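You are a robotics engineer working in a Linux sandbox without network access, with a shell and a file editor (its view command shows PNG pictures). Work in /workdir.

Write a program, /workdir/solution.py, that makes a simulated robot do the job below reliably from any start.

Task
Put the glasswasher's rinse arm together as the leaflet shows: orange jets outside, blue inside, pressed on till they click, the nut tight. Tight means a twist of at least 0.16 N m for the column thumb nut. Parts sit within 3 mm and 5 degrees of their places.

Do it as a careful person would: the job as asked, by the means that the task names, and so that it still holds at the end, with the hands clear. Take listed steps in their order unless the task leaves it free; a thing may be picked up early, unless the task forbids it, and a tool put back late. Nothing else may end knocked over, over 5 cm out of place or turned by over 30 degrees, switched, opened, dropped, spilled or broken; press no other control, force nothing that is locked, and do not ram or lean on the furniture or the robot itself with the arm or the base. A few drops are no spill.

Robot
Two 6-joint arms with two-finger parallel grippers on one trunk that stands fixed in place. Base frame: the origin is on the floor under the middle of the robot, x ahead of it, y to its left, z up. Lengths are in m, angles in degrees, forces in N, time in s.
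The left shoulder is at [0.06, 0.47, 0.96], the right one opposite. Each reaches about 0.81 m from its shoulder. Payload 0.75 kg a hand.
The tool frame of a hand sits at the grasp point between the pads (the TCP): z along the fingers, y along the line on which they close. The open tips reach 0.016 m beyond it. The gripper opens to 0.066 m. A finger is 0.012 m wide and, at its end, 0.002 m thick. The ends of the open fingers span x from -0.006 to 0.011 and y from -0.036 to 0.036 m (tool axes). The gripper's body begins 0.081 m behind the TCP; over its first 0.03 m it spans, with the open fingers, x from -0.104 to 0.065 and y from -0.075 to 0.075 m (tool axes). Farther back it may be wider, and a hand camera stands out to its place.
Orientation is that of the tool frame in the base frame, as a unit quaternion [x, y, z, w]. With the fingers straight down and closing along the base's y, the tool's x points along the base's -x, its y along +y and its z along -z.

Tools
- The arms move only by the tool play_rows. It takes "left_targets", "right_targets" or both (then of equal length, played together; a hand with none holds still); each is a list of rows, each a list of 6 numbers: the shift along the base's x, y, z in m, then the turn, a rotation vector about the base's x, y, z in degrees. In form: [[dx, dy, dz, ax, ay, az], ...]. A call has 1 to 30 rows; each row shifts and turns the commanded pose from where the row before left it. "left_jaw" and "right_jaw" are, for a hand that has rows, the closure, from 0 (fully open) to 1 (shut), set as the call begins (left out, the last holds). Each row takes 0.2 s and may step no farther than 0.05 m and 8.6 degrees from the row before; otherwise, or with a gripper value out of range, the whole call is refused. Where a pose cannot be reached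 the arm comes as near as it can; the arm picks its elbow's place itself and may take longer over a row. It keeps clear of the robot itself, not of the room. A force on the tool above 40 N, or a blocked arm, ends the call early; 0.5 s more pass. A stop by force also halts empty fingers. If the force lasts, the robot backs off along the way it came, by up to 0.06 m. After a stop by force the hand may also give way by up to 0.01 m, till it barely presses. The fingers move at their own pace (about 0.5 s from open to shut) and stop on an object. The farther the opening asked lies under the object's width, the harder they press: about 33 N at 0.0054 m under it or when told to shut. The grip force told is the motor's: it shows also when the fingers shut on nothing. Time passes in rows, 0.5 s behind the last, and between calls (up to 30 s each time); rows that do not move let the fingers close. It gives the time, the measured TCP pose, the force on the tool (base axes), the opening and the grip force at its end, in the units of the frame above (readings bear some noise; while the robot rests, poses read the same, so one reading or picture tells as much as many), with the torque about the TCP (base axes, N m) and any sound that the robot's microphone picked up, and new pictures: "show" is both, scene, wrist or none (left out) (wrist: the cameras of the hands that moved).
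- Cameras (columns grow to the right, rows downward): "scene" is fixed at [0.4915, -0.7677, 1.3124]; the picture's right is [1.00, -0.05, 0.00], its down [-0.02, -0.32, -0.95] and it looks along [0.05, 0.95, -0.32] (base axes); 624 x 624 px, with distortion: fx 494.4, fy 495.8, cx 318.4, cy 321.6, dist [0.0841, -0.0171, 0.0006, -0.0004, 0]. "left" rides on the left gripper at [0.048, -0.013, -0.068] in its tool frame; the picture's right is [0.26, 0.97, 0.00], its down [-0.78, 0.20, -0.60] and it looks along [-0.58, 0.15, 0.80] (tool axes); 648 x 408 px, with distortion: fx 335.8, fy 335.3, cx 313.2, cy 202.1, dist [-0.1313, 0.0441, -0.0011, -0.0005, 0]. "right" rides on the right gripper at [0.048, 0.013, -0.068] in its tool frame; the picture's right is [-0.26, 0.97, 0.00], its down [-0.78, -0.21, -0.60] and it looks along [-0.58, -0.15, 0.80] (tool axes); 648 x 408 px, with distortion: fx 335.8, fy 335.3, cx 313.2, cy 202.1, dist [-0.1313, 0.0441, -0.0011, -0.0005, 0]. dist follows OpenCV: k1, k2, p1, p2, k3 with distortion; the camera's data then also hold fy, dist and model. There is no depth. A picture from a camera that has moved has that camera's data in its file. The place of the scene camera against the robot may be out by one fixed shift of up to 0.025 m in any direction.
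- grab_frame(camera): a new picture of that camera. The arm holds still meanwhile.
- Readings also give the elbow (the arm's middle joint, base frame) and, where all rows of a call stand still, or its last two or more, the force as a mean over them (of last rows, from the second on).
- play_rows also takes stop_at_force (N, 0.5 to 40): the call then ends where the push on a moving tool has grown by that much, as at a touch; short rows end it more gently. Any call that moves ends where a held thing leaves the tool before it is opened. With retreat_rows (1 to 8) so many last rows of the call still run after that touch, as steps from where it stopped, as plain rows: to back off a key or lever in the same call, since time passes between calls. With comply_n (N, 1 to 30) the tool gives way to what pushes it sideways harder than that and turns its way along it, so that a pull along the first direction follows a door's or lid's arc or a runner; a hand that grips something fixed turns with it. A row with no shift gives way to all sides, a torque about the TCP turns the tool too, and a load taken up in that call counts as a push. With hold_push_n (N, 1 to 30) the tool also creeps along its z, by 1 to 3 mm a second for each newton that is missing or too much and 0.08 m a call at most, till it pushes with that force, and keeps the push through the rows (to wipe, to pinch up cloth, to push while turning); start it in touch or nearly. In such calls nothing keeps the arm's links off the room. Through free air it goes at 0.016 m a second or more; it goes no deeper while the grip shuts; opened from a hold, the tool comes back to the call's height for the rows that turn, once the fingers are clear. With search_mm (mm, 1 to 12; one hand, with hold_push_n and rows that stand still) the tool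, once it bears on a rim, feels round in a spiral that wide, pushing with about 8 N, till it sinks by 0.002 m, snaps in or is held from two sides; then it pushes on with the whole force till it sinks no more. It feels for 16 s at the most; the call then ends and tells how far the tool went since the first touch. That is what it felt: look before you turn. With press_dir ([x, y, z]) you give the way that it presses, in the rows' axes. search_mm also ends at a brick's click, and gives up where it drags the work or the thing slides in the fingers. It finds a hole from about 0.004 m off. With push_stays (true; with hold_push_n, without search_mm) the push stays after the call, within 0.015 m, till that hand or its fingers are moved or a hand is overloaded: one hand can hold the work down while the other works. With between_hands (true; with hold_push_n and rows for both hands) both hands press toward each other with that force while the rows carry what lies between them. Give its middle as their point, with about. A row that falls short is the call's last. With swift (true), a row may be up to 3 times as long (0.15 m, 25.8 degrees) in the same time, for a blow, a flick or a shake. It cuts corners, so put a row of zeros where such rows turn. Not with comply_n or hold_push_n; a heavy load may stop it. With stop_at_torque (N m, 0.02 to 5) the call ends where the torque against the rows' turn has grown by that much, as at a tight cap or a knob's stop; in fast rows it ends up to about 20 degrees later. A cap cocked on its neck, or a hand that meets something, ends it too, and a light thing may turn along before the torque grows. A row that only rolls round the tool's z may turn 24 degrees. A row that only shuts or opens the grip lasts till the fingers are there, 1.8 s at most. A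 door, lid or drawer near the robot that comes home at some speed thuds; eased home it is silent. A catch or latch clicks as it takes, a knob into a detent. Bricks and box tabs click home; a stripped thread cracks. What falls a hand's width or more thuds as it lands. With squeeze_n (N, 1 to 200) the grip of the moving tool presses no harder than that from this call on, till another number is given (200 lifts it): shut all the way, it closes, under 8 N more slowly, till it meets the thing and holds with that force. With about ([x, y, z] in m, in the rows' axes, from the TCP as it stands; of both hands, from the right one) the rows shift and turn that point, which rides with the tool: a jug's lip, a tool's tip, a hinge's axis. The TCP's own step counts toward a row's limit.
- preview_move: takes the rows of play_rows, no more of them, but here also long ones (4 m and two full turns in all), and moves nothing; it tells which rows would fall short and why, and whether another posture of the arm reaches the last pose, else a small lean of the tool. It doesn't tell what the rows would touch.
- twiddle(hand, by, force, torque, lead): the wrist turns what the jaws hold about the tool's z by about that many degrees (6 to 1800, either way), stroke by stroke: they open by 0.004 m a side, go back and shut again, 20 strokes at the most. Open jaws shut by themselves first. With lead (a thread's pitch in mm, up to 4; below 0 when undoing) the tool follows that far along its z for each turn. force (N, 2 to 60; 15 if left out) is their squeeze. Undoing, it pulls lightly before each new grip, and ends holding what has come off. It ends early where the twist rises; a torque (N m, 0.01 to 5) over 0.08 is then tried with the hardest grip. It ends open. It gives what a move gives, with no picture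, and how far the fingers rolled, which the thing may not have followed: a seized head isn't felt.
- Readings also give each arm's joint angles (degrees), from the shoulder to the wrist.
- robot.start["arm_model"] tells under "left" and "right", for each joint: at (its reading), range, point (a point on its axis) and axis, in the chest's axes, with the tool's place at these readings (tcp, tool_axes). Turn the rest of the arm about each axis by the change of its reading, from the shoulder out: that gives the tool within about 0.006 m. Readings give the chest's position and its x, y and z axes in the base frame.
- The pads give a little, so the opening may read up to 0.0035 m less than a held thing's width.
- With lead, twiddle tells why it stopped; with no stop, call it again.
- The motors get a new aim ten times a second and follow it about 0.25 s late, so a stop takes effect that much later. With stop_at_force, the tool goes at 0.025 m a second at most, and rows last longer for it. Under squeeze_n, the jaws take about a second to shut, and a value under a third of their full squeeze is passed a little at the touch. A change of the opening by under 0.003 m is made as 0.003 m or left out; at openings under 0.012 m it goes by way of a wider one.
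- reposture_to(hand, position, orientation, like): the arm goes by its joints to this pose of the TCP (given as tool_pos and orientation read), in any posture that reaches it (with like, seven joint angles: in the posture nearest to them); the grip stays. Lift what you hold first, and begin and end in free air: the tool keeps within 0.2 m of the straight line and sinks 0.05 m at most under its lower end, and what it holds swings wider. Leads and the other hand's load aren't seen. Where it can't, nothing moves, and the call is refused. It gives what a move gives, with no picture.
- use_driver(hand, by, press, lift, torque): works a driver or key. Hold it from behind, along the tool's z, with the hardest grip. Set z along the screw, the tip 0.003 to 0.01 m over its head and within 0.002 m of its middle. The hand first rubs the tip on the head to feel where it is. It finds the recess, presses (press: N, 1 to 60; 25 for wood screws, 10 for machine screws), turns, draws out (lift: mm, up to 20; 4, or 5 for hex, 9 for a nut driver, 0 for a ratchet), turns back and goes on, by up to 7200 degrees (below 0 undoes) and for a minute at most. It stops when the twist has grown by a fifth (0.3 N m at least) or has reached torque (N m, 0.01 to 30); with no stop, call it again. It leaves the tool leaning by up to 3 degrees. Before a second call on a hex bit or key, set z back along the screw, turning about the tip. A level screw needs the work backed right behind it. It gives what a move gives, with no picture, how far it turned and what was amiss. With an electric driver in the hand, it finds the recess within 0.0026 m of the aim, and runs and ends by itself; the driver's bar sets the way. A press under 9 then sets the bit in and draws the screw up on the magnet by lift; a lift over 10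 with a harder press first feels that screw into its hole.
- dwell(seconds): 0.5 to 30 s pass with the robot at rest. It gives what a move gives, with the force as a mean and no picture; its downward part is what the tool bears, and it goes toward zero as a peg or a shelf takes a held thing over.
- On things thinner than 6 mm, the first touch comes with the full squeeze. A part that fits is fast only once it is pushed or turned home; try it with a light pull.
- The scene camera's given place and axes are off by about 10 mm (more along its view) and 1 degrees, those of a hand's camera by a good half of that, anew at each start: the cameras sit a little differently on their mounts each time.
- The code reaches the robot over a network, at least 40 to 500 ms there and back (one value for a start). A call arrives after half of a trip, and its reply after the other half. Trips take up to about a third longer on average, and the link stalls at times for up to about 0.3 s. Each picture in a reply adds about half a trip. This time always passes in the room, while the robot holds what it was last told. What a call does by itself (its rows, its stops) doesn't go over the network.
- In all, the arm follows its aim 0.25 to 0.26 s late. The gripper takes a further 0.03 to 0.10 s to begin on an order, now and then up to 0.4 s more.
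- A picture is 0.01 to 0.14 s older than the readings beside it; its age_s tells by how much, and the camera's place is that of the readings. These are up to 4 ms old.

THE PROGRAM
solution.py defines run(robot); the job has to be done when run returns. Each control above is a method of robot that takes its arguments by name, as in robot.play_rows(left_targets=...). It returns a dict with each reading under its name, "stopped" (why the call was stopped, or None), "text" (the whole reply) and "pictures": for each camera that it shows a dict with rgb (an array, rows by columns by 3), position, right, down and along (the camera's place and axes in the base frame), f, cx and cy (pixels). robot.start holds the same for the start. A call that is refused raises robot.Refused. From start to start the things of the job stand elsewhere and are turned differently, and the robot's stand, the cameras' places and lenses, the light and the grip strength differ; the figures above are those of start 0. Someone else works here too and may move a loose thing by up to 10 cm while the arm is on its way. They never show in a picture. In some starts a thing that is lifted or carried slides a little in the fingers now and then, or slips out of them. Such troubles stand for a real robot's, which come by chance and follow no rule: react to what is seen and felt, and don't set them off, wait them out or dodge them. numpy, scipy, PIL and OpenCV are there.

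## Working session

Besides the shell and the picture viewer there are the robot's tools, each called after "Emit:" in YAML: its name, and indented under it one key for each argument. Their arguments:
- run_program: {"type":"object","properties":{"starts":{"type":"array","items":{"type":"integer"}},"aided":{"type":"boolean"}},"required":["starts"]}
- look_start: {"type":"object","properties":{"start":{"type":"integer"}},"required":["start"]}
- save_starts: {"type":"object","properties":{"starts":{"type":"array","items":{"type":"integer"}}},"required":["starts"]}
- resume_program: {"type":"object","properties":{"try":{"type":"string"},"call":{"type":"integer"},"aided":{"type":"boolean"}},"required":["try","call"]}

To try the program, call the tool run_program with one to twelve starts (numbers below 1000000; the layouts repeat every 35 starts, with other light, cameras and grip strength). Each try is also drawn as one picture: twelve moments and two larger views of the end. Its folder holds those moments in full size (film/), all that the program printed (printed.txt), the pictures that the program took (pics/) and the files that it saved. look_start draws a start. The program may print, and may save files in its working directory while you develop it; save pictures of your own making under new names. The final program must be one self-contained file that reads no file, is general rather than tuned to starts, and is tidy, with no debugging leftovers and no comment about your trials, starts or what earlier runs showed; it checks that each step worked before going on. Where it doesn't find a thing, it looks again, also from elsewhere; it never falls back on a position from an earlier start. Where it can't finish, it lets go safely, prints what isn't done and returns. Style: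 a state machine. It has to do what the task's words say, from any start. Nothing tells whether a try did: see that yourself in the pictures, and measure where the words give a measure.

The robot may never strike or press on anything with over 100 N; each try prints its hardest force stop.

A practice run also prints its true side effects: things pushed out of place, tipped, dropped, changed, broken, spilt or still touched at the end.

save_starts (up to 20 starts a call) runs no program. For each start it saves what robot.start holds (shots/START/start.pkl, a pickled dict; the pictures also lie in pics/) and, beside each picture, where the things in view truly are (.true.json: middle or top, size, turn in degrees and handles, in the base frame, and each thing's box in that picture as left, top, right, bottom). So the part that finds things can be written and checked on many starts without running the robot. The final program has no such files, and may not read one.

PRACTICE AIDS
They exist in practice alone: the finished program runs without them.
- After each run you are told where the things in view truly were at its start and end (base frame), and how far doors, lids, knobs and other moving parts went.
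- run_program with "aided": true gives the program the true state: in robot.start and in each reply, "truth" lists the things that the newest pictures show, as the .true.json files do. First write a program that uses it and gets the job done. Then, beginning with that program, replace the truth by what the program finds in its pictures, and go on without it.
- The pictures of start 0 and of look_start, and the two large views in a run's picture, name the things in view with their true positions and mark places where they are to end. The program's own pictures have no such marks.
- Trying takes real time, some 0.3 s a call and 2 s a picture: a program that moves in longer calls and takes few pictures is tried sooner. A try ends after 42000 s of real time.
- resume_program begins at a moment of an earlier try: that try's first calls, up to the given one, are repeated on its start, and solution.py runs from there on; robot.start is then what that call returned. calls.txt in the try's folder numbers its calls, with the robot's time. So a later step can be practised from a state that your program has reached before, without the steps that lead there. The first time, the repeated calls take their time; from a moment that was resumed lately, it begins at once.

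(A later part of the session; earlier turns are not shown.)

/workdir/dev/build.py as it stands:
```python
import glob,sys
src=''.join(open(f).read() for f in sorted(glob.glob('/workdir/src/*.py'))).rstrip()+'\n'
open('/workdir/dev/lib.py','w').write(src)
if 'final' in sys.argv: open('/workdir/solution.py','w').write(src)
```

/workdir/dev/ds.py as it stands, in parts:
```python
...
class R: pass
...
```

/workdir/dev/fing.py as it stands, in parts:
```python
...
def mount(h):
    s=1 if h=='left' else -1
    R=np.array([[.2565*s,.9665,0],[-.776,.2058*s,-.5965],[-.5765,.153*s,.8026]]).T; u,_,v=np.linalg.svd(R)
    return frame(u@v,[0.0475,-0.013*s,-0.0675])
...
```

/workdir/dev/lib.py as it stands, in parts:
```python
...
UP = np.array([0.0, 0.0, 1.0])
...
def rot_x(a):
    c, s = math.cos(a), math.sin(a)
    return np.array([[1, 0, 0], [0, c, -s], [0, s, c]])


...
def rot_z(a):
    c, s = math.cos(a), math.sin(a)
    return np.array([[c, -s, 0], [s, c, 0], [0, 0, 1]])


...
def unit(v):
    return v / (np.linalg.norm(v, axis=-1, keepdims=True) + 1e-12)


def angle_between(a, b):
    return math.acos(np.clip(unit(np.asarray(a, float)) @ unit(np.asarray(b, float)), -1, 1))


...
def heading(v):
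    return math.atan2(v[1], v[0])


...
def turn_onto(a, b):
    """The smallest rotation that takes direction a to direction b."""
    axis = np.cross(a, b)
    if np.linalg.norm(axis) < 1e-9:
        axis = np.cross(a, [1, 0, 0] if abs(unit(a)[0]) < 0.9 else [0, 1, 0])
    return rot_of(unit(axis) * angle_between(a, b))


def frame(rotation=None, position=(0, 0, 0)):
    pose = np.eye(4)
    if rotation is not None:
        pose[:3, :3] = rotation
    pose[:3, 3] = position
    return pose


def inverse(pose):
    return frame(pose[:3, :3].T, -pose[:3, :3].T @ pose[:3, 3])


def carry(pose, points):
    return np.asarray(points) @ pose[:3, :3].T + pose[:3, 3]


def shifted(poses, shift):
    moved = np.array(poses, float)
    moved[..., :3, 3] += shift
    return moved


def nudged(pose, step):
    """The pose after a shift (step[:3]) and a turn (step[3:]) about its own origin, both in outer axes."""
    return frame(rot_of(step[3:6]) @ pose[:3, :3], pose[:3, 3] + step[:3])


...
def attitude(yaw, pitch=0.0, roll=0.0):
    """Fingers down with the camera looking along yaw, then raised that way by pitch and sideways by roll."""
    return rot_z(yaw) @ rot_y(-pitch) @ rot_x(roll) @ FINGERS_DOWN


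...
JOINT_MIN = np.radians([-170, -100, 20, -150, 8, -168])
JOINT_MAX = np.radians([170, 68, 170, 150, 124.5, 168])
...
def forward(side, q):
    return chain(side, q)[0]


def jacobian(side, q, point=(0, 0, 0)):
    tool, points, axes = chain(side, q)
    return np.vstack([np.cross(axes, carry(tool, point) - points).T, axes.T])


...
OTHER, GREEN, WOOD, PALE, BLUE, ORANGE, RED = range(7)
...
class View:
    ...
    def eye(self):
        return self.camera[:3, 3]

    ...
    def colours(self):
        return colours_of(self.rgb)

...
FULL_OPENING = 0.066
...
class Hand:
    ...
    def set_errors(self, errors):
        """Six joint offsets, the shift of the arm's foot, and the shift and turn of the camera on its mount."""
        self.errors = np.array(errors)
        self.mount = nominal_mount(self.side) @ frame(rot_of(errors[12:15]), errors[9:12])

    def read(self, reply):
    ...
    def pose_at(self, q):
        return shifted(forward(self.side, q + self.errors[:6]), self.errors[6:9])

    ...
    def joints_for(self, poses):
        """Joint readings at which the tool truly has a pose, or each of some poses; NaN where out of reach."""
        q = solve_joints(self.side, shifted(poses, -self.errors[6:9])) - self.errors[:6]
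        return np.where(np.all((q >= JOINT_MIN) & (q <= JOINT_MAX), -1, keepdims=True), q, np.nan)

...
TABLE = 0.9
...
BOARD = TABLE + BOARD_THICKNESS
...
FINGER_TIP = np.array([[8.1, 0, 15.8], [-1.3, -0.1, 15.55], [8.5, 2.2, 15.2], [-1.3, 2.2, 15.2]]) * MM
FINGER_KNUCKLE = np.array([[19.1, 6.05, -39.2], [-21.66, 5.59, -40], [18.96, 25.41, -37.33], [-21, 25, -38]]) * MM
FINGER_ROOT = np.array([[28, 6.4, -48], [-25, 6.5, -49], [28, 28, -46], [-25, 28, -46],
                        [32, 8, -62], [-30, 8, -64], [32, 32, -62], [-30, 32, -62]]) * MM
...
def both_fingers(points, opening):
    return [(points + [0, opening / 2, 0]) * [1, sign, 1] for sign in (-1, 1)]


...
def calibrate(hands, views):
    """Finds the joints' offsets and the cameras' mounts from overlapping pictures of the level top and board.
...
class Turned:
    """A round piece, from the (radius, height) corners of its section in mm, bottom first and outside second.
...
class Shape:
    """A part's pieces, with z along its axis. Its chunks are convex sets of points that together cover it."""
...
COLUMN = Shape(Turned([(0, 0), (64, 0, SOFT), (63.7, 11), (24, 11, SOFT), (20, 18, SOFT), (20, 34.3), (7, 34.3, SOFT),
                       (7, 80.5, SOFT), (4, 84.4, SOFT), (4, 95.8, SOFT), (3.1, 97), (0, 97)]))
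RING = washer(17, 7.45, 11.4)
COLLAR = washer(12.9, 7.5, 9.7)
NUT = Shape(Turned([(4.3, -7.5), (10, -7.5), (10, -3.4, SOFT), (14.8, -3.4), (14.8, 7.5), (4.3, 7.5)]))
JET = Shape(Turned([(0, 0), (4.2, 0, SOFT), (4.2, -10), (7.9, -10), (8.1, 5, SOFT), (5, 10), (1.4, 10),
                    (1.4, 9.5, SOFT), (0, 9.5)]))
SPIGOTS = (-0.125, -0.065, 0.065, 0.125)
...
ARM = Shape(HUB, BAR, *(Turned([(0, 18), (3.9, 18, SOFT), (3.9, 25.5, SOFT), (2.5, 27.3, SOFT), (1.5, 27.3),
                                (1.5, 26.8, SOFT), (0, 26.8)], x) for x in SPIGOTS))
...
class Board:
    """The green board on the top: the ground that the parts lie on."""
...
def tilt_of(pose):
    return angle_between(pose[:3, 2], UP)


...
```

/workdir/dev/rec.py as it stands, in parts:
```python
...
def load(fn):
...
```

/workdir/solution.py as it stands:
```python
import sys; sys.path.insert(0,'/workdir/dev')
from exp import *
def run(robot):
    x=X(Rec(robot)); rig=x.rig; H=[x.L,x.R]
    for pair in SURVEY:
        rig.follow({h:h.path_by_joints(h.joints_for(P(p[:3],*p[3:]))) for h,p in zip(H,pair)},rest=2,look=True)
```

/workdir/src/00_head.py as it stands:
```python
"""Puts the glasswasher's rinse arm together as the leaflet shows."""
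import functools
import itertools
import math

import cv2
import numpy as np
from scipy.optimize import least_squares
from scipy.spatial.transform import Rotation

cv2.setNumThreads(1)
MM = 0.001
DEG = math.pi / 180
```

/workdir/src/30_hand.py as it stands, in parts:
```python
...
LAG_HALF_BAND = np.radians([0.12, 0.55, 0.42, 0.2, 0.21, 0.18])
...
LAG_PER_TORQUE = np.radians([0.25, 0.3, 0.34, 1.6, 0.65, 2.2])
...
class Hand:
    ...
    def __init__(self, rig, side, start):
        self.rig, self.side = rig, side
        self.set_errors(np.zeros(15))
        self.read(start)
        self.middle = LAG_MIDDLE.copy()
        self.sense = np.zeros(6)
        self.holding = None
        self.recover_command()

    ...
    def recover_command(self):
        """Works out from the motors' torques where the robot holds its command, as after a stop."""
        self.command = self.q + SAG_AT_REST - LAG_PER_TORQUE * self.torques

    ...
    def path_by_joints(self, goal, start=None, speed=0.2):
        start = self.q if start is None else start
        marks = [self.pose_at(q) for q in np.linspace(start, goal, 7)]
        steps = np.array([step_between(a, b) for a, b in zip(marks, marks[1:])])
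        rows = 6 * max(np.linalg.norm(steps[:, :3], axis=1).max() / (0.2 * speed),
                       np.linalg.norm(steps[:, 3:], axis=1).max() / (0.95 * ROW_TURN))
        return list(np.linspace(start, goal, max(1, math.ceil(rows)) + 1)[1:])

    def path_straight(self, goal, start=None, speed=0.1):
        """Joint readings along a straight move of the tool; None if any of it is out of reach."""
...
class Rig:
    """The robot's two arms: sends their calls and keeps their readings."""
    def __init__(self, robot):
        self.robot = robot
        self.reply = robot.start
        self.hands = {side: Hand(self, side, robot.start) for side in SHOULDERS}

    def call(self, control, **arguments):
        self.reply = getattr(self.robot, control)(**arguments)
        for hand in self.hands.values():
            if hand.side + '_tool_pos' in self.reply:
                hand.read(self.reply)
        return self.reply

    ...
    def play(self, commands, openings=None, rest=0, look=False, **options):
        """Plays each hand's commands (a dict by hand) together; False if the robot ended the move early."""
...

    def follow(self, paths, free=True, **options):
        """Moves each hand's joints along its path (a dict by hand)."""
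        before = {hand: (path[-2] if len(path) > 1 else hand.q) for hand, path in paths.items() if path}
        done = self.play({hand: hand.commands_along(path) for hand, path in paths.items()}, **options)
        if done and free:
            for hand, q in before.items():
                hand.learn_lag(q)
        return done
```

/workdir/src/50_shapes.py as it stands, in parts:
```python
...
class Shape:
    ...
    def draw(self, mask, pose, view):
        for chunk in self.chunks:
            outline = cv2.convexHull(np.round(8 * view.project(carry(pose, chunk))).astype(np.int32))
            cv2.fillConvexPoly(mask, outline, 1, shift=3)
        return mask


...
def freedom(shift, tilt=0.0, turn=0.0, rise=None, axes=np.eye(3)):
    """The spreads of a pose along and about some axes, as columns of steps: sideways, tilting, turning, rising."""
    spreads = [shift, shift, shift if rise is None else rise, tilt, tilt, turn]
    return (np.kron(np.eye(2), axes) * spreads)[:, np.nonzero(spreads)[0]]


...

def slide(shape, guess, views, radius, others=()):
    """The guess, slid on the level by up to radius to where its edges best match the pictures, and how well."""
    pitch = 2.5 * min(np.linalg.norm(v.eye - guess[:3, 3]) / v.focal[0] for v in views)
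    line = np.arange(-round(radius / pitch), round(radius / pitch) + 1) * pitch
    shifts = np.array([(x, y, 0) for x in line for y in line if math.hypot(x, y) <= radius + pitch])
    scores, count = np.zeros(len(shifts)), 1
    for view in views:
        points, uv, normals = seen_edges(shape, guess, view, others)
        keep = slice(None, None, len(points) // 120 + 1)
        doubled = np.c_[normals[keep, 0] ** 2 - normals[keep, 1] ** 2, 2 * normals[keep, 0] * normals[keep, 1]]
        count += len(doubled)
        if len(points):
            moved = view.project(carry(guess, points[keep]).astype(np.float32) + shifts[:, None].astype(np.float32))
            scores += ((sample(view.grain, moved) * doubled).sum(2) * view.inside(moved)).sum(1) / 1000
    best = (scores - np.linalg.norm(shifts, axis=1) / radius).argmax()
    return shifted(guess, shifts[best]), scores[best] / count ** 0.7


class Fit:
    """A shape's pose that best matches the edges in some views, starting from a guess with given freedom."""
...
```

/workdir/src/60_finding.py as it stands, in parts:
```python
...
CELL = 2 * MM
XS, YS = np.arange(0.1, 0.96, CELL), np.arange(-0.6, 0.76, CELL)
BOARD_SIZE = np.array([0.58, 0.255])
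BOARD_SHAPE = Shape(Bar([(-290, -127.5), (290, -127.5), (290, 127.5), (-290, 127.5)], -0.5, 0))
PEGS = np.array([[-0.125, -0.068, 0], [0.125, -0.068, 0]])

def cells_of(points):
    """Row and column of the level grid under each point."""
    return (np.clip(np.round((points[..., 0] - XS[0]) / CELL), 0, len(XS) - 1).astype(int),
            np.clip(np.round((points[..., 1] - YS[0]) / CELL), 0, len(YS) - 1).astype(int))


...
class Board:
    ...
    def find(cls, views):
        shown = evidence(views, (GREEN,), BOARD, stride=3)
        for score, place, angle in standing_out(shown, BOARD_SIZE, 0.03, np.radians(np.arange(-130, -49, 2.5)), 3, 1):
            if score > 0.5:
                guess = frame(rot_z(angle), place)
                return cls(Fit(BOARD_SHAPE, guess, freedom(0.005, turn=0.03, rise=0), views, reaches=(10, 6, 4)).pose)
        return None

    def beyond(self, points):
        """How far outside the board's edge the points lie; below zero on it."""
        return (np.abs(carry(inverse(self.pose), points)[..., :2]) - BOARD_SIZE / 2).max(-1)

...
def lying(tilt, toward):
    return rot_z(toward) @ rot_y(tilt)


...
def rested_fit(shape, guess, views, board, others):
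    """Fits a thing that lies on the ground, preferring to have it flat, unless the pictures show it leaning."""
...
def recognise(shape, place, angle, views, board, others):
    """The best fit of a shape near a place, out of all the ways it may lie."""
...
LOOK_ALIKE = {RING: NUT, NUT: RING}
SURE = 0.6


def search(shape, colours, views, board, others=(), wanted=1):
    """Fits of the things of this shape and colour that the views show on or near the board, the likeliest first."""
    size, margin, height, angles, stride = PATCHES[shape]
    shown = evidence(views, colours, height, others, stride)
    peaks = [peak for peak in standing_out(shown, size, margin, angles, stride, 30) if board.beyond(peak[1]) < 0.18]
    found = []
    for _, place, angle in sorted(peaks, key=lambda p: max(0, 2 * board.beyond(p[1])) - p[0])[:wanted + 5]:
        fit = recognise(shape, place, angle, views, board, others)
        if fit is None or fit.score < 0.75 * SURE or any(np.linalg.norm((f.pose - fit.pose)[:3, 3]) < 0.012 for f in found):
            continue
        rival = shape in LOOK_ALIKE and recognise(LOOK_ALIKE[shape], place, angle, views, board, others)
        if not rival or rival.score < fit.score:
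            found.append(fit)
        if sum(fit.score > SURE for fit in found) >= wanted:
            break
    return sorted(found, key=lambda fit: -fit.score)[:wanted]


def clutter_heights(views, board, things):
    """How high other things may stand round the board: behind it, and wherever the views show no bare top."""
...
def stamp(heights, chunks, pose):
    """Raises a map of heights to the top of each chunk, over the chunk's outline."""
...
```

```bash
cd /workdir && cat > src/70_planning.py <<'E'
# ------------------------------------------------------------------ keeping clear of things

def finger_points(corners):
    """Points on both fingers while they are shut, and the way that each moves as they open."""
    return np.vstack(both_fingers(corners, 0)), np.repeat([-0.5, 0.5], len(corners))


def along_finger(fractions):
    sections = np.vstack([FINGER_TIP + t * (FINGER_KNUCKLE - FINGER_TIP) for t in fractions])
    return np.vstack([sections, (sections[::2] + sections[1::2]) / 2])


def body_points():
    face = [(x, y) for x in np.linspace(-104, 65, 8) for y in np.linspace(-75, 75, 7)]
    points = [(x, y, -81) for x, y in face] + [(x, y, -111) for x, y in face if x in (-104, 65) or abs(y) == 75]
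    points += itertools.product((32, 64), (-29, 0, 29), (-56,))
    points += [(55 * math.cos(a), 55 * math.sin(a), z) for a in np.arange(8) * math.pi / 4 for z in (-160, -220)]
    return np.array(points) * MM, np.zeros(len(points))


HAND_POINTS = (body_points(), finger_points(along_finger((0, 0.1, 0.2))),
               finger_points(np.vstack([along_finger(np.linspace(0.33, 1, 6)), FINGER_ROOT])))
# The room kept beside and below the hand's body, its fingertips and the rest of its fingers.
TIGHT = np.array([(8, 5), (2, -3), (3, 0)]) * MM
ROOMY = np.array([(16, 12), (4, -2), (6, 3)]) * MM
TRANSIT = np.array([(22, 15), (14, 12), (14, 12)]) * MM


class Obstacles:
    """A map of how high things stand."""

    def __init__(self, heights):
        self.heights = heights
        self.widened = {}

    def under(self, points, aside=0.0):
        """The greatest height within some distance of each point."""
        cells = round(aside / CELL)
        if cells not in self.widened:
            kernel = cv2.getStructuringElement(cv2.MORPH_ELLIPSE, (2 * cells + 1,) * 2)
            self.widened[cells] = cv2.dilate(self.heights, kernel)
        return self.widened[cells][cells_of(points)]

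    def clear(self, tools, openings, margins, load=None):
        """For each tool pose, whether the hand and its load (points in tool axes) keep these margins."""
        groups = list(zip(HAND_POINTS, margins))
        if load is not None:
            groups.append(((load, np.zeros(len(load))), margins[1]))
        openings = np.broadcast_to(openings, len(tools))
        clear = np.ones(len(tools), bool)
        for (points, spread), (aside, below) in groups:
            local = np.c_[points, np.ones(len(points)), spread].astype(np.float32)
            for batch in np.array_split(np.flatnonzero(clear), clear.sum() // 2000 + 1):
                axes = np.dstack([tools[batch, :3], tools[batch, :3, 1] * openings[batch, None]]).astype(np.float32)
                world = local @ axes.transpose(0, 2, 1)
                clear[batch] = (world[..., 2] > self.under(world, aside) + below).all(1)
        return clear


def lifted(q, angle):
    """The joint readings with the whole arm raised at its shoulder."""
    return q - np.eye(6)[1] * angle


def find_route(hand, goal, obstacles, opening, load=None):
    """Corners in joint space of a free way to the goal, rising first and coming down last; None if there is none."""
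    def clear(a, b, margins):
        way = np.linspace(a, b, 2 + int(np.abs(b - a).max() / (1.5 * DEG)))
        return obstacles.clear(np.array([hand.pose_at(q) for q in way]), opening, margins, load).all()

    rises = np.radians([0, 3, 6, 10, 15, 22])
    starts, ends = ([a for a in rises if clear(lifted(q, a), lifted(q, a), TRANSIT)] for q in (hand.q, goal))
    for up, down in sorted(itertools.product(starts, ends), key=lambda pair: sum(pair) + max(pair)):
        if clear(lifted(hand.q, up), lifted(goal, down), TRANSIT):
            return [lifted(hand.q, up)] * int(up > 0) + [lifted(goal, down)] + [goal] * int(down > 0)
    return None


# ------------------------------------------------------------------ ways to hold the parts

TURNS = np.radians(np.arange(0, 360, 15))
FLIP = frame(rot_x(math.pi))


def hold_of(pitch, past, x=3.4, height=0.0, twist=0.0):
    """A part's pose in the tool frame. The fingers lean against its axis by pitch and reach past its middle (mm)."""
    axes = attitude(twist * DEG, pitch * DEG)
    return inverse(frame(axes, UP * height * MM - axes @ [x * MM, 0, FINGER_TIP[0, 2] - past * MM]))


def pitch_of(hold):
    """How far the fingers lean against the axis of the part that they hold."""
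    return np.arctan2(-hold[..., 0, 2], -hold[..., 2, 2])


class Grips:
    """The ways to hold one shape: its poses in the tool frame, its width in each, and the turns that leave it alike."""

    def __init__(self, holds, widths, turns, pitches, flips=False):
        self.holds = np.array(holds)
        self.widths = np.broadcast_to(np.array(widths) * MM, len(holds))
        self.alike = np.array([frame(rot_z(a)) @ flip for a in turns for flip in [np.eye(4), FLIP][:1 + flips]])
        self.pitches, self.flips = np.radians(pitches), flips

    def tools(self, poses, holds):
        """The tool's pose for each pose of the part, each hold and each turn."""
        return poses[:, None, None] @ self.alike @ np.linalg.inv(holds)[:, None]

    def mountable(self, holds, spare=0.0):
        pitch = pitch_of(holds)
        return (pitch > self.pitches[0] - spare) & (pitch < self.pitches[1] + spare) & (np.abs(holds[..., 1, 2]) < 0.3)


def washer_grips(width):
    holds = [hold_of(p, np.interp(abs(p), [0, 30, 45, 60, 90], [3.2, 1.7, 1.7, 3, 5])) for p in np.arange(-82.5, 91, 7.5)]
    return Grips(holds, width, TURNS, (-31, 38), flips=True)


ALL_PITCHES = np.arange(-172.5, 181, 7.5)
END_TO_END = [frame(rot_x(a * DEG), [3.4 * MM, 0, 11 * MM]) for a in (-90, 90)]
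GRIPS = {
    COLUMN: Grips([hold_of(p, 8, height=28) for p in np.arange(-15, 31, 7.5)], 40, TURNS, (-16, 31)),
    RING: washer_grips(34),
    COLLAR: washer_grips(25.8),
    ARM: Grips([hold_of(p, 7.7, height=16, twist=t) for p in np.arange(-22.5, 38, 7.5) for t in (-20, 0, 20)],
               42, (0, math.pi), (-23, 38)),
    JET: Grips([hold_of(p, 5.2) for p in ALL_PITCHES] + END_TO_END, [16] * len(ALL_PITCHES) + [20, 20], TURNS, (-53, 23)),
    NUT: Grips([hold_of(p, 5) if p else hold_of(0, 5.7, x=0.4) for p in ALL_PITCHES], 29.6, TURNS, (-1, 1))}


# ------------------------------------------------------------------ choosing a hand and a grasp

COMFORT = np.radians([10, 10, 20, 20, 6, 12])
WIDE_SPARE, NARROW_SPARE = 16 * MM, 9 * MM
RESTAGE = 25.0
Choice = collections.namedtuple('Choice', 'cost hand tool opening hold width seat')


def posture_costs(q):
    """Grows as joints come near the ends of their ranges; infinite where out of reach."""
    near = np.clip(1 - np.minimum(q - JOINT_MIN, JOINT_MAX - q) / COMFORT, 0, 1)
    return np.nan_to_num(8 * (near ** 2).sum(-1), nan=np.inf)


def travel_costs(hand, q):
    return np.nan_to_num(np.abs(q - hand.q).max(-1) / (80 * DEG), nan=np.inf)


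def hover_over(tools):
    """Where a hand waits above a grasp, with the place in view between its fingers."""
    return shifted(tools, 25 * MM * UP - 28 * MM * tools[..., :3, 2])


def grasp_costs(hand, obstacles, tools, widths, others, slack=0.0):
    """What each tool pose costs a hand, and how far it may open there.

    The function others gives further poses that it must be able to take on its way there.
    """
    shape = tools.shape[:-2]
    tools, widths = tools.reshape(-1, 4, 4), np.broadcast_to(widths, shape).ravel()
    costs, openings = np.full(len(tools), np.inf), widths + NARROW_SPARE
    live = np.flatnonzero((np.abs(tools[:, 2, 1]) < 0.3) & (tools[:, 2, 2] < -0.49))
    costs[live] = posture_costs(hand.joints_for(tools[live]))
    live = live[np.isfinite(costs[live])]
    for further in others(tools[live]):
        costs[live] = np.maximum(costs[live], posture_costs(hand.joints_for(further)))
    live = live[np.isfinite(costs[live])]
    live = live[obstacles.clear(tools[live], openings[live], TIGHT + slack)]
    live = live[np.all([obstacles.clear(way, openings[live], TIGHT) for way in others(tools[live])], 0)]
    roomy = obstacles.clear(tools[live], widths[live] + WIDE_SPARE, ROOMY + slack)
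    openings[live[roomy]] = widths[live[roomy]] + WIDE_SPARE
    total = np.full(len(tools), np.inf)
    total[live] = costs[live] + 6 * ~roomy + 6 * (1 + tools[live, 2, 2]) + 25 * np.abs(tools[live, 2, 1])
    return total.reshape(shape), openings.reshape(shape)


class Seat:
    """Where a part belongs: its pose there, how far it slides down to it, and what it slides onto."""
    GAP = 20 * MM
    SLACK = np.array([(0, 7), (0, -3), (0, -3)]) * MM

    def __init__(self, pose, slide, spigot=None):
        self.pose, self.slide, self.spigot = pose, slide, spigot

    def lookout(self, hand, tools, shape):
        """The tool's pose above the seat and to one side, so that the part doesn't hide what it goes onto."""
        pitch = np.arcsin(-tools[..., 2, 0])
        ahead = np.interp(pitch / DEG, [-45, 0, 15, 38], [20, 24, 14, -3])[..., None] * MM
        aside = 42 * MM * (shape is ARM) * -np.sign(hand.mount[1, 3])
        return shifted(tools, UP * (self.slide + self.GAP) - ahead * unit(tools[..., :3, 0] * [1, 1, 0])
                       + aside * tools[..., :3, 1])


def stage_poses(shape, board, obstacles):
    """Poses in which a part could be laid down on free spots of the board or just in front of it, and their costs."""
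    xs, ys = np.linspace(-0.26, 0.26, 14), np.r_[-BOARD_SIZE[1] / 2 - 0.031, np.linspace(-0.102, 0.08, 5)]
    spots = carry(board.pose, [(x, y, 0) for x in xs for y in ys])
    off_board = board.beyond(spots) > 0
    spots[:, 2] = np.where(off_board, TABLE, BOARD)
    free = obstacles.under(spots, min(shape.radius, 0.02) + 0.012) < spots[:, 2] + 2 * MM
    ways = [(frame(), 0)]
    if shape in (JET, NUT):
        ways += [(frame(lying(math.pi / 2, a)), 20 * (shape is NUT)) for a in TURNS[::1 if shape is JET else 3]]
    if shape is ARM:
        ways = [(frame(rot_z(a)), 10) for a in TURNS[:12]]
    poses = np.array([shifted(way, spots[free] [k] - UP * carry(way, shape.skin)[:, 2].min())
                      for way, _ in ways for k in range(free.sum())]).reshape(-1, 4, 4)
    costs = np.concatenate([cost + 4.0 * off_board[free] for _, cost in ways])
    skin = shape.skin[::len(shape.skin) // 60 + 1]
    world = skin @ poses[:, :3, :3].transpose(0, 2, 1) + poses[:, None, :3, 3]
    fits = (world[..., 2] > obstacles.under(world, 0.01) - 2 * MM).all(1)
    return poses[fits], costs[fits]


class Planner:
    """Finds the cheapest way to bring a part to one of its seats: at once, or by laying it down and taking it anew."""

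    def __init__(self, hands, board, obstacles, shape, seats):
        self.hands, self.board, self.obstacles, self.shape, self.seats = hands, board, obstacles, shape, seats
        self.grips = GRIPS[shape]

    def at_rest(self, hand, poses, holds, widths):
        tools = self.grips.tools(poses, holds)
        return tools, *grasp_costs(hand, self.obstacles, tools, widths[:, None], lambda t: [hover_over(t)])

    def at_seat(self, hand, seat, holds, widths):
        def way_there(tools):
            return [shifted(tools, UP * (seat.slide + 8 * MM)), seat.lookout(hand, tools, self.shape)]

        tools = self.grips.tools(seat.pose[None], holds)[0]
        costs, openings = grasp_costs(hand, self.obstacles, tools, widths[:, None], way_there, seat.SLACK)
        costs += 4 * np.clip(pitch_of(holds) / (45 * DEG) + 0.3, 0, None)[:, None] ** 2
        if self.shape is NUT:
            costs += np.nan_to_num(np.abs(hand.joints_for(tools)[..., 5] - STROKE[0]) / (10 * DEG))
        return tools, costs, openings

    @functools.cached_property
    def direct(self):
        """Per hand and hold, what it costs to go straight to the best seat."""
        grips = self.grips
        can = grips.mountable(grips.holds)
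        costs = np.full((len(self.hands), len(can)), np.inf)
        for row, hand in zip(costs, self.hands):
            for seat in self.seats:
                row[can] = np.minimum(row[can], self.at_seat(hand, seat, grips.holds[can], grips.widths[can])[1].min(1))
        return costs

    @functools.cached_property
    def staged(self):
        """The stage poses, what the rest of the way costs from each, and the same per hand and hold."""
        poses, extra = stage_poses(self.shape, self.board, self.obstacles)
        grasps = np.full((len(self.hands), len(poses), len(self.grips.holds)), np.inf)
        for (h, hand), first in itertools.product(enumerate(self.hands), range(0, len(poses), 50)):
            batch = slice(first, first + 50)
            grasps[h, batch] = self.at_rest(hand, poses[batch], self.grips.holds, self.grips.widths)[1].min(2)
        onward = self.direct
        for _ in range(3):
            resting = RESTAGE + extra + (grasps + onward[:, None]).min((0, 2))
            onward = np.minimum(self.direct, (grasps + resting[:, None]).min(1, initial=np.inf))
        return poses, resting, onward

    def best_pick(self, pose, onward):
        choices = []
        for hand, rest in zip(self.hands, onward):
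            tools, costs, openings = (a[0] for a in self.at_rest(hand, pose[None], self.grips.holds, self.grips.widths))
            costs = costs + rest[:, None] + travel_costs(hand, hand.joints_for(tools))
            best = np.unravel_index(costs.argmin(), costs.shape)
            choices.append(Choice(costs[best], hand, tools[best], openings[best], self.grips.holds[best[0]],
                                  self.grips.widths[best[0]], None))
        return min(choices, key=lambda choice: choice.cost)

    def pick(self, pose, roughly=False):
        """The best grasp of the part where it lies. Roughly: taking it that laying it down would always help."""
        hoped = np.minimum(self.direct, self.direct.min() + RESTAGE + 8)
        choice = self.best_pick(pose, hoped)
        direct = self.best_pick(pose, self.direct)
        return choice if roughly or direct.cost <= choice.cost < np.inf else self.best_pick(pose, self.staged[2])

    def place(self, hand, hold, width, may_mount):
        """The best place to bring the part that a hand holds."""
        def best_of(tools, costs, openings, seat=None):
            costs = costs + travel_costs(hand, hand.joints_for(tools))
            best = np.unravel_index(costs.argmin(), costs.shape)
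            return Choice(costs[best], hand, tools[best], openings[best], hold, width, seat)

        holds, widths = hold[None], np.array([width])
        choices = [best_of(*self.at_seat(hand, seat, holds, widths), seat) for seat in self.seats if may_mount]
        if not any(choice.cost < self.direct.min() + RESTAGE + 10 for choice in choices):
            poses, resting, _ = self.staged
            if len(poses):
                tools, costs, openings = self.at_rest(hand, poses, holds, widths)
                choices.append(best_of(tools, costs + np.minimum(resting, 1000)[:, None, None], openings))
        return min(choices, key=lambda choice: choice.cost, default=None)


def look_pose(hands, obstacles, point, distance, earlier=(), near=None):
    """A hand and its joint readings for a steep, free view of a point, from elsewhere than some earlier eyes."""
    axes = np.array([attitude(yaw, pitch) for yaw in TURNS for pitch in np.radians([-30, -15, 0, 15, 30, 45])])
    options = []
    for hand in hands:
        ray = unit(hand.mount[:3, 2] + UP * np.interp(distance, [0.15, 0.25], [0.9, 0.2]))
        eyes = point - distance * axes @ ray
        tools = np.array([frame(a, eye - a @ hand.mount[:3, 3]) for a, eye in zip(axes, eyes)])
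        q = hand.joints_for(tools)
        sight = point + np.linspace(0.15, 1, 30)[:, None] * (eyes - point)[:, None]
        costs = posture_costs(q) + 15 * (1 + (axes @ ray)[:, 2]) + travel_costs(hand, q)
        costs += 20 * (sight[..., 2] < obstacles.under(sight, 0.012)).any(1)
        costs += np.where(obstacles.clear(tools, FULL_OPENING, TRANSIT), 0, np.inf)
        costs += sum(25 * np.exp(-(np.linalg.norm(eyes - eye, axis=1) / 0.08) ** 2) for eye in earlier)
        if near is not None:
            costs += np.nan_to_num(np.abs(q - near).max(1)) / (40 * DEG)
        options.append((costs.min(), hand, q[costs.argmin()]))
    cost, hand, q = min(options, key=lambda option: option[0])
    return (hand, q) if np.isfinite(cost) else (None, None)


E
sed -i 's/^import functools/import collections\nimport functools/' src/00_head.py
cat > src/75_scene.py <<'E'
# ------------------------------------------------------------------ the job's parts and their seats

STUD_TOP = COLUMN.high
# How high each part's own origin sits on the column, or a jet's on the arm.
SEAT_HEIGHTS = {RING: 41.3 * MM, ARM: 47.3 * MM, COLLAR: 78.8 * MM, NUT: 99.3 * MM, JET: 28 * MM}
NUT_TRAVEL = 8 * MM
STROKE = np.radians([-160, 160])


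class Part:
    def __init__(self, name, shape, colours, spigots=()):
        self.name, self.shape, self.colours, self.spigots = name, shape, colours, spigots
        self.pose = None
        self.spigot = None
        self.mounted = self.done = False
        self.setbacks = 0


class Scene:
    """What is known of the board, the parts (in the leaflet's order) and the things round them."""

    def __init__(self, hands, board):
        self.hands, self.board = hands, board
        self.column, self.arm = Part('column', COLUMN, (PALE,)), Part('rinse arm', ARM, (PALE,))
        self.parts = [self.column, Part('white ring', RING, (PALE,)), self.arm,
                      *(Part('blue jet', JET, (BLUE,), SPIGOTS[1:3]) for _ in range(2)),
                      *(Part('orange jet', JET, (ORANGE,), SPIGOTS[::3]) for _ in range(2)),
                      Part('red collar', COLLAR, (RED,)), Part('thumb nut', NUT, (PALE,))]
        self.ground = np.full((len(XS), len(YS)), TABLE, np.float32)

    def lay_ground(self, clutter):
        self.ground = clutter
        stamp(self.ground, BOARD_SHAPE.chunks, self.board.pose)
        for peg in PEGS:
            stamp(self.ground, PEG.chunks, self.board.pose @ frame(None, peg))

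    def things(self, *without):
        return [(part.shape, part.pose) for part in self.parts if part.pose is not None and part not in without]

    def obstacles(self, *without, more=()):
        heights = self.ground.copy()
        for shape, pose in [*self.things(*without), *more]:
            stamp(heights, shape.chunks, pose)
        return Obstacles(heights)

    def on_column(self, shape, yaw=0.0):
        return frame(rot_z(yaw), carry(self.column.pose, UP * SEAT_HEIGHTS[shape]))

    def on_arm(self, spigot, arm=None):
        return (self.arm.pose if arm is None else arm) @ frame(None, [spigot, 0, SEAT_HEIGHTS[JET]])

    def restack(self):
        """Moves the mounted parts along with the column and the arm."""
        for part in self.parts[1:]:
            if part.mounted and part.shape is JET:
                part.pose = self.on_arm(part.spigot)
            elif part.mounted:
                part.pose = frame(part.pose[:3, :3], self.on_column(part.shape)[:3, 3])
                part.pose[2, 3] -= NUT_TRAVEL * (part.shape is NUT and part.done)

    def seats(self, part, arm=None):
        """Where a part may go now, or would with the arm mounted in a given pose."""
        if part.shape is JET:
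            arm = frame(rot_z(heading((self.arm.pose if arm is None else arm)[:3, 0])), self.on_column(ARM)[:3, 3])
            taken = [other.spigot for other in self.parts if other.mounted and other is not part]
            return [Seat(self.on_arm(x, arm), 9.3 * MM, x) for x in part.spigots if x not in taken]
        slide = STUD_TOP - SEAT_HEIGHTS[part.shape] - part.shape.low
        return [Seat(self.on_column(part.shape), slide)]

    def planner(self, part, arm=None):
        if part is self.arm:
            seats = [Seat(self.on_column(ARM, yaw), STUD_TOP - SEAT_HEIGHTS[ARM], cost=cost)
                     for yaw, cost in self.arm_yaws()]
            return Planner(self.hands, self.board, self.obstacles(part), ARM, seats)
        obstacles = self.obstacles(part) if arm is None else self.obstacles(part, self.arm, more=[(ARM, arm)])
        return Planner(self.hands, self.board, obstacles, part.shape, self.seats(part, arm))

    def arm_yaws(self):
        """The ways that the arm may point on the column, with what each adds to the cost of the remaining parts."""
        todo = [part for part in self.parts[3:] if part.pose is not None and not part.mounted]
        costs = []
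        for yaw in TURNS[:12]:
            arm = self.on_column(ARM, yaw)
            planners = [(part, self.planner(part, arm)) for part in todo]
            cost = sum(min(planner.pick(part.pose, roughly=True).cost, 150) for part, planner in planners)
            for part, planner in planners:
                for seat in planner.seats if part.shape is JET else ():
                    single = Planner(self.hands, self.board, planner.obstacles, JET, [seat])
                    cost += min(single.direct[:, single.grips.mountable(single.grips.holds) &
                                              (pitch_of(single.grips.holds) < -36 * DEG)].min(), 150) / 2
            costs.append(cost)
        return [(yaw, cost - min(costs)) for yaw, cost in zip(TURNS, costs)]

    def best_stand(self):
        """Where the column should stand: wholly on the board, within reach from above, and near where it is."""
        here = self.column.pose[:3, 3] * [1, 1, 0] + UP * BOARD
        shifts = np.array([(x, y, 0) for x in range(-90, 91, 5) for y in range(-90, 91, 5)]) * MM
        places, far = here + shifts, np.linalg.norm(shifts, axis=1)
        overhang = np.clip(self.board.beyond(places) + 0.056, 0, None)
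        elbows = np.fmax(*(hand.joints_for(shifted(np.tile(frame(attitude(0)), (len(places), 1, 1)), places + UP * 0.135))
                           [:, 2] for hand in self.hands))
        stretch = np.nan_to_num(np.clip(36 - elbows / DEG, 0, None), nan=100)
        others = self.obstacles(self.column)
        way = here + np.linspace(0.2, 1, 5)[:, None, None] * shifts
        in_the_way = np.sum([(others.under(way, r) > BOARD + 3 * MM).any(0) for r in (0.06, 0.066, 0.076)], 0)
        costs = 100 * far + 5 * (far > 0) + 600 * overhang + 1.5 * stretch + 10 * in_the_way
        return places[costs.argmin()]


E
python - <<'E'
import re
p='/workdir/src/70_planning.py'; s=open(p).read()
s=s.replace("""    def __init__(self, pose, slide, spigot=None):
        self.pose, self.slide, self.spigot = pose, slide, spigot""","""    def __init__(self, pose, slide, spigot=None, cost=0.0):
        self.pose, self.slide, self.spigot, self.cost = pose, slide, spigot, cost""")
s=s.replace("costs += 4 * np.clip(pitch_of","costs += seat.cost + 4 * np.clip(pitch_of").replace("spots[free] [k]","spots[free][k]")
open(p,'w').write(s)
p='/workdir/src/60_finding.py'; s=open(p).read()
s=s.replace("PEGS = np.array(","PEG = Shape(Turned([(0, 0), (4, 0), (4, 7), (0, 7)]))\nPEGS = np.array(")
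open(p,'w').write(s)
E
python dev/build.py; cat /tmp/ds.log | tail -22 | cut -c1-200
```

```text
runs/018_start2 (0.9522306368544954, 1333) 14.6
runs/018_start4 (1.3526737701858689, 735) 14.0
runs/018_start52 (1.091988242523204, 1006) 11.3
runs/018_start6 (1.0021205391392716, 1114) 12.9
runs/018_start7 (1.5233420456673175, 533) 12.8
runs/018_start9 (1.1305468945105464, 1624) 13.9
runs/019_start18 (1.3955435180423372, 782) 12.0
runs/019_start20 (1.4333982784081731, 740) 12.4
runs/019_start22 (1.03682764802919, 1358) 14.2
runs/019_start23 (1.0882212738051091, 1543) 13.2
runs/019_start24 (1.0138509402936033, 1134) 11.5
runs/019_start25 (1.1667498062597659, 900) 12.5
runs/019_start28 (1.13564817493029, 678) 14.3
runs/019_start30 (1.4731459402283662, 914) 14.7
runs/019_start31 (1.24150333963299, 1074) 13.4
runs/019_start33 (0.9223582334824237, 2137) 13.2
2 17s board[4 4] | column 7/0 s77 | arm 7/0 s77 | ring 6/0 s93 | collar 7/-2 s85 t35 | jet 6/0 s83 | jet 7/0 s80 | jet 6/0 s88 | jet 8/0 s81 | nut 7/0 s82
4 20s board[2 0] | column 2/0 s77 | arm 2/0 s73 | ring 2/0 s94 | collar 2/0 s90 | jet 3/0 s84 | jet 2/0 s76 | jet 2/0 s88 | jet 3/0 s74 | nut 3/0 s79
6 22s board[12 -9] | !!column 14/0 s70 | !!arm 16/0 s79 | ring 12/0 s89 | collar 12/0 s91 | !!jet 17/0 s80 | jet 13/0 s78 | !!jet 17/0 s86 | jet 12/0 s85 | nut 9/2 s77 t21
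7 20s board[4 2] | column 4/0 s72 | arm 5/0 s78 | ring 3/0 s95 | collar 6/0 s91 | jet 3/0 s85 | jet 5/0 s75 | jet 3/0 s87 | jet 7/0 s70 | nut 5/0 s75
9 20s board[3 0] | column 3/0 s74 | arm 3/0 s77 | ring 3/0 s89 | collar 3/0 s89 | jet 3/0 s85 | jet 4/0 s78 | jet 3/0 s86 | jet 4/0 s84 | nut 3/0 s81
10 20s board[8 -2] | column 8/0 s77 | arm 7/0 s73 | ring 6/0 s96 | collar 9/1 s81 t46 | jet 7/0 s81 | jet 9/0 s79 | jet 6/0 s90 | jet 9/0 s87 | nut 9/0 s79
```

```bash
cd /workdir && cat > dev/tplan.py <<'E'
from ds import *
def scene_of(st):
    d=pickle.load(open(f'/workdir/data/s{st}.pkl','rb')); f=open(d['run']+'/log.pkl','rb'); r=R(); r.start=pickle.load(f)[2]; rig=Rig(r); H=list(rig.hands.values())
    for h,e in zip(H,d['errors']): h.set_errors(e)
    b,found=pickle.load(open(f'/workdir/data/found{st}.pk','rb')); sc=Scene(H,Board(b)); sc.lay_ground(np.load(f'/workdir/data/clut{st}.npy').astype(np.float32))
    order=[0,2,1,4,5,6,7,3,8]
    for p,k in zip(sc.parts,order): p.pose=found[k][2]
    for h in H: h.q=h.joints_for(P([0.3,0.47*(1 if h.side=='left' else -1),1.157],0,0))
    return sc,H
def desc(c): return f"{c.hand.side[0].upper()}{pitch_of(c.hold)/DEG:.0f}{'e' if abs(c.hold[1,2])>.5 else ''}{'n' if c.opening-c.width<0.012 else ''}"
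def simulate(st):
    sc,H=scene_of(st); o=[]; t0=time.time(); col=sc.column
    to=sc.best_stand(); d=np.linalg.norm((to-col.pose[:3,3])[:2]); o.append(f"drag {d*1000:.0f} in{-sc.board.beyond(to)*1000:.0f}"); col.pose=frame(None,to); nre=0; bad=0
    for part in sc.parts[1:]:
        if part.shape not in (ARM,): part.pose=frame(lying(tilt_of(part.pose),heading(part.pose[:3,2])),part.pose[:3,3])
        s=part.name.split()[0 if part.shape is JET else -1][:4]+':'
        pl=sc.planner(part)
        for k in range(5):
            c=pl.pick(part.pose)
            if not np.isfinite(c.cost): s+='!!NOPICK'; bad+=1; break
            s+=desc(c)+(f'({c.cost:.0f})' if k==0 else ''); h=c.hand; q0=h.q
            g=h.joints_for(hover_over(c.tool))
            if find_route(h,g,sc.obstacles(),c.opening) is None: s+='!!noroute'
            h.q=g; hold=inverse(c.tool)@part.pose
            if pl.grips.flips and hold[2,2]>0: hold=hold@FLIP
            p=pl.place(h,hold,c.width,bool(pl.grips.mountable(hold,0.02)))
            if p is None or not np.isfinite(p.cost): s+='!!NOPLACE'; bad+=1; break
            g=h.joints_for(p.seat.lookout(h,p.tool,part.shape) if p.seat else hover_over(p.tool))
            if find_route(h,g,pl.obstacles,c.width,carry(hold,part.shape.skin[::9])) is None: s+='!!noroute2'
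            part.pose=p.tool@hold; h.q=g
            if p.seat:
                part.mounted=True; part.spigot=p.seat.spigot
                if part.shape is ARM: s+=f'@{heading(part.pose[:3,0])/DEG%180:.0f}'
                break
            s+=f'>[{part.pose[0,3]*100:.0f},{part.pose[1,3]*100:.0f}]'; nre+=1
        if not part.mounted:
            seat=sc.seats(part)[0] if part.shape is not ARM else Seat(sc.on_column(ARM),0); part.pose=seat.pose; part.mounted=True; part.spigot=seat.spigot
        o.append(s)
    print(st,f'{time.time()-t0:.0f}s re{nre}',' '.join(o),flush=True)
if __name__=='__main__':
    for st in map(int,sys.argv[1:]) if sys.argv[1:] else [s for s in starts() if s not in (38,73,108,143,178,46)]: simulate(st)
E
python dev/tplan.py 3 8 32 35
```

```text
3 10s re2 drag 0 in87 ring:L-0(1) arm:L15(2)@75 blue:R-52n(11) blue:L-180e(30)>[37,36]L-45 oran:R-52(5) oran:L-52(7) coll:L-15(1) nut:R-15(31)>[31,8]L-0
8 7s re1 drag 43 in56 ring:L-23(3) arm:R38(12)@45 blue:R-52n(11) blue:L-52(4) oran:L-52(6) oran:L-52(7) coll:L30(6) nut:R-30(32)>[31,14]L-0
32 10s re2 drag 54 in37 ring:L-23(1) arm:L-7(1)@165 blue:L-52(5) blue:R-52n(11) oran:L-52(6) oran:R-180e(29)>[37,-8]L-52 coll:L-23(1) nut:L30(28)>[55,24]L-0
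35 12s re3 drag 0 in60 ring:L-7(1) arm:L7(2)@165 blue:L-52(6) blue:R-180e(29)>[41,-8]L-52 oran:L-45(7) oran:R-180e(29)>[41,-8]L-52 coll:L-30(2) nut:L38(30)>[60,40]L-0
```

```bash
cd /workdir && python - <<'E'
p='/workdir/src/30_hand.py'; s=open(p).read()
s=s.replace("self.holding = None","self.load = None")
s=s.replace("""        self.reply = robot.start
        self.hands""","""        self.reply = robot.start
        self.clicks = 0
        self.hands""")
s=s.replace("""        for hand in self.hands.values():
            if hand.side + '_tool_pos' in self.reply:""","""        self.clicks += any(word in str(self.reply.get('heard')) for word in ('snap', 'click'))
        for hand in self.hands.values():
            if hand.side + '_tool_pos' in self.reply:""")
s=s.replace("""    def follow(self, paths""","""    def take_command(self, hand):
        \"\"\"Tells the robot anew where to hold a hand, so that both agree on it. Only in free air.\"\"\"
        tool = forward(hand.side, hand.command)
        try:
            self.call('reposture_to', hand=hand.side, position=tool[:3, 3].tolist(),
                      orientation=Rotation.from_matrix(tool[:3, :3]).as_quat().tolist(),
                      like=list(self.reply[hand.side + '_joint angles']))
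        except self.robot.Refused:
            hand.recover_command()

    def follow(self, paths""")
open(p,'w').write(s)

p='/workdir/src/50_shapes.py'; s=open(p).read()
s=s.replace('''def slide(shape, guess, views, radius, others=()):
    """The guess, slid on the level by up to radius to where its edges best match the pictures, and how well."""''','''def slide(shape, guess, views, radius, others=(), plane=np.eye(3)[:2]):
    """The guess, slid in a plane by up to radius to where its edges best match the pictures, and how well."""''')
s=s.replace("shifts = np.array([(x, y, 0) for x in line for y in line if math.hypot(x, y) <= radius + pitch])","shifts = np.array([(x, y) for x in line for y in line if math.hypot(x, y) <= radius + pitch]) @ plane")
open(p,'w').write(s)

p='/workdir/src/70_planning.py'; s=open(p).read()
s=s.replace("for p in np.arange(-15, 31, 7.5)], 40, TURNS, (-16, 31))","for p in np.arange(-7.5, 31, 7.5)], 40, TURNS, (-8, 31))")
s=s.replace("""        return tools, *grasp_costs(hand, self.obstacles, tools, widths[:, None], lambda t: [hover_over(t)])""",
"""        costs, openings = grasp_costs(hand, self.obstacles, tools, widths[:, None], lambda t: [hover_over(t)])
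        return tools, costs + 6 * np.abs(holds[:, 1, 2:3]), openings""")
s=s.replace("""        grasps = np.full((len(self.hands), len(poses)""","""        extra += 12 * np.linalg.norm(poses[:, :2, 3] - self.seats[0].pose[:2, 3], axis=1)
        grasps = np.full((len(self.hands), len(poses)""")
open(p,'w').write(s)
E
cat > src/80_moving.py <<'E'
# ------------------------------------------------------------------ moving a hand

PARKS = {side: frame(attitude(0), [0.3, shoulder[1], 1.157]) for side, shoulder in SHOULDERS.items()}


class Setback(Exception):
    """A step didn't work out; the job goes on from a safe place."""


class Load:
    """A part in a hand: its pose in the tool frame as it was taken and as last seen, and the opening that holds it."""

    def __init__(self, part, hold, opening):
        self.part, self.taken, self.hold, self.opening = part, hold, hold, opening

    @property
    def points(self):
        skin = self.part.shape.skin
        return carry(self.hold, skin[::len(skin) // 150 + 1])


class Mover:
    """The moves that the job is made of. Each raises Setback if it is stopped or the load slips out."""

    def __init__(self, rig):
        self.rig = rig
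        self.scene = None

    def outcome(self, hand, done, look):
        if hand.load and hand.opening < hand.load.opening - 4 * MM:
            raise Setback(f'the {hand.load.part.name} slipped out of the {hand.side} hand')
        if not done:
            raise Setback(f"the {hand.side} hand's move ended early ({self.rig.reply.get('stopped') or 'out of reach'})")
        return self.rig.view(hand) if look else None

    def follow(self, hand, path, look=False, opening=None, free=True):
        done = self.rig.follow({hand: path}, free, openings=None if opening is None else {hand: opening},
                               rest=2 * look, look=look)
        return self.outcome(hand, done, look)

    def send(self, hand, commands, look=False, rest=1):
        return self.outcome(hand, self.rig.play({hand: commands}, rest=rest + look, look=look), look)

    def set_jaws(self, hand, opening, squeeze=200, look=False):
        done = self.rig.play({hand: []}, {hand: opening}, rest=3, look=look, squeeze_n=squeeze)
        return self.outcome(hand, done, look)

    def glide(self, hand, tool, speed=0.06, look=False, free=True):
        """Moves the tool straight to a pose."""
        path = hand.path_straight(tool, speed=speed)
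        if path is None:
            raise Setback(f'a pose is out of reach of the {hand.side} hand')
        return self.follow(hand, path, look, free=free)

    def travel(self, hand, goal, look=False, opening=None):
        """Takes a hand to joint readings by a free way, with the other hand parked."""
        if np.isnan(goal).any():
            raise Setback(f'a pose is out of reach of the {hand.side} hand')
        for other in self.rig.hands.values():
            if other is not hand:
                self.park(other)
        return self.take_route(hand, goal, look, opening)

    def park(self, hand):
        if np.linalg.norm((hand.pose - PARKS[hand.side])[:3, 3]) > 0.03:
            self.take_route(hand, hand.joints_for(PARKS[hand.side]))

    def take_route(self, hand, goal, look=False, opening=None):
        obstacles = self.scene.obstacles(hand.load and hand.load.part)
        corners = find_route(hand, goal, obstacles, max(hand.opening, opening or 0), hand.load and hand.load.points)
        if corners is None:
            raise Setback(f'the {hand.side} hand has no free way')
        path = []
        for start, corner in zip([hand.q] + corners, corners):
            path += path[-1:] + hand.path_by_joints(corner, start)
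        return self.follow(hand, path, look, opening)

    def settle(self, hand, tool, tolerance, point=(0, 0, 0), tries=4):
        """Corrects the command till a point of the tool is where it would be at the given pose."""
        goal = hand.joints_for(tool)
        for _ in range(tries):
            error = carry(hand.pose, point) - carry(tool, point)
            if np.isnan(goal).any() or (math.hypot(*error[:2]) < tolerance and abs(error[2]) < 2 * tolerance):
                break
            self.send(hand, [hand.command + 0.9 * (goal - hand.q)])

    def lower(self, hand, tool, heights, point):
        """Takes a point of the tool down through heights above its place at a pose, till it is held up.

        Returns the height that it has come to.
        """
        for height in heights:
            self.glide(hand, shifted(tool, UP * height), 0.025, free=False)
            reached = (carry(hand.pose, point) - carry(tool, point))[2]
            if reached > height + 4 * MM:
                break
        return reached

    def pushing(self, hand, force, point=(0, 0, 0)):
        """What to add to the command for the soft arm to push with a force at a point of the tool."""
        return LAG_PER_TORQUE * (jacobian(hand.side, hand.q, point)[:3].T @ force)

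    def relax(self, hand):
        """Takes the push off a hand that bears on something."""
        self.send(hand, [hand.q + hand.middle])

    def roll(self, hand, angle, look=False):
        """Turns the last joint alone, to an angle."""
        steps = max(1, math.ceil(abs(angle - hand.command[5]) / (22 * DEG)))
        angles = np.linspace(hand.command[5], angle, steps + 1)[1:]
        return self.send(hand, [np.r_[hand.command[:5], a] for a in angles], look)


E
cat > src/85_seeing.py <<'E'
# ------------------------------------------------------------------ keeping track of the parts

SURVEY = [((0.38, 0.42, 1.07, 20, -5, -10), (0.30, 0.04, 1.07, -30, -15, 15)),
          ((0.46, 0.34, 1.07, 50, -20, -15), (0.42, -0.04, 1.07, 0, 10, 15)),
          ((0.46, 0.22, 1.07, 80, -5, -15), (0.42, -0.20, 1.10, -40, 0, 5)),
          ((0.52, 0.28, 1.10, -20, 10, 5), (0.46, -0.16, 1.07, 60, -5, -15)),
          ((0.38, 0.32, 1.10, -10, -15, -15), (0.34, -0.14, 1.07, 60, -10, 0)),
          ((0.46, 0.28, 1.10, -90, -20, 15), (0.36, -0.26, 1.07, 100, -20, -5)),
          ((0.38, 0.08, 1.07, -70, 10, 5), (0.52, -0.32, 1.07, 50, -10, -5)),
          ((0.38, 0.14, 1.07, -10, -15, -5), (0.36, -0.30, 1.07, 20, -10, 15))]
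CLOSE, WIDE = 0.16, 0.25


def plain(shape, pose):
    """The pose without a round part's turn about its own axis, and with a washer's upper face up."""
    if shape is ARM:
        return pose
    axis = pose[:3, 2] * (-1 if GRIPS[shape].flips and pose[2, 2] < 0 else 1)
    return frame(lying(angle_between(axis, UP), heading(axis)), pose[:3, 3])


def middle_of(part):
    return carry(part.pose, UP * (0.016 if part.shape in (ARM, COLUMN) else 0))


def colour_share(part, pose, views):
    """How much of a part's place in the pictures has its colour."""
    masks = [(part.shape.draw(np.zeros_like(view.hidden), pose, view) > 0) & (view.hidden == 0) for view in views]
    return sum(np.isin(v.colours[m], part.colours).sum() for v, m in zip(views, masks)) / (sum(map(np.sum, masks)) + 1)


def convincing(part, fit):
    return fit is not None and fit.score > SURE[part.shape] and colour_share(part, fit.pose, fit.views) > 0.3


def find_again(part, views, scene):
    """Brings a loose part's pose up to date, looking where it was and then wherever the views reach."""
    others, fit = scene.things(part), None
    if part.pose is not None:
        guess = slide(part.shape, part.pose, views, 12 * MM, others)[0]
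        fit = rested_fit(part.shape, guess, views, scene.board, others)
        if part.shape in (JET, NUT) or not convincing(part, fit):
            rival = recognise(part.shape, guess[:3, 3], heading(guess[:3, 0]), views, scene.board, others)
            fit = rival if rival and rival.score > fit.score + 0.02 else fit
    if not convincing(part, fit):
        fit = next(iter(search(part.shape, part.colours, views, scene.board, others)), None)
    if convincing(part, fit):
        part.pose = plain(part.shape, fit.pose)
    return convincing(part, fit)


def fit_from_near(part, view, scene):
    """The fit of a loose part just ahead of the fingers."""
    others = scene.things(part)
    leaning = abs(math.sin(2 * tilt_of(part.pose))) > 0.05
    free = freedom(3 * MM, 3 * DEG * leaning, 8 * DEG, 2.5 * MM)
    guesses = [slide(part.shape, shifted(part.pose, UP * z * MM), [view], 9 * MM, others) for z in (-3, 0, 3)]
    return Fit(part.shape, max(guesses, key=lambda guess: guess[1])[0], free, [view], others, (6, 4, 3, 3))


def fit_in_hand(load, view):
    """Brings the pose of a held part up to date; it may have slid or turned between the pads."""
    shape, axes = load.part.shape, view.tool[:3, :3]
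    free = np.kron(np.eye(2), axes) * [1.5 * MM, 0.4 * MM, 1.5 * MM, 0.7 * DEG, 2.5 * DEG, 0.7 * DEG]
    taken = view.tool @ load.taken
    fit = Fit(shape, taken, free, [view], reaches=(6, 4, 3, 3))
    guesses = [slide(shape, nudged(taken, np.r_[0, 0, 0, axes[:, 1] * a * DEG]), [view], 9 * MM, plane=axes.T[::2])
               for a in (0, -10, 10, -20, 20, -35, 35)]
    slid = Fit(shape, max(guesses, key=lambda guess: guess[1])[0], 2 * free, [view], reaches=(6, 4, 3, 3))
    if slid.score > fit.score + 0.1:
        fit, load.taken = slid, inverse(view.tool) @ slid.pose
    load.hold = inverse(view.tool) @ fit.pose
    load.part.pose = fit.pose
    return fit


def fit_column(view, scene):
    """Brings the place of the upright column up to date, by its stud above all."""
    column, others = scene.column, scene.things(scene.column)
    guess = slide(COLUMN, column.pose, [view], 10 * MM, others)[0]
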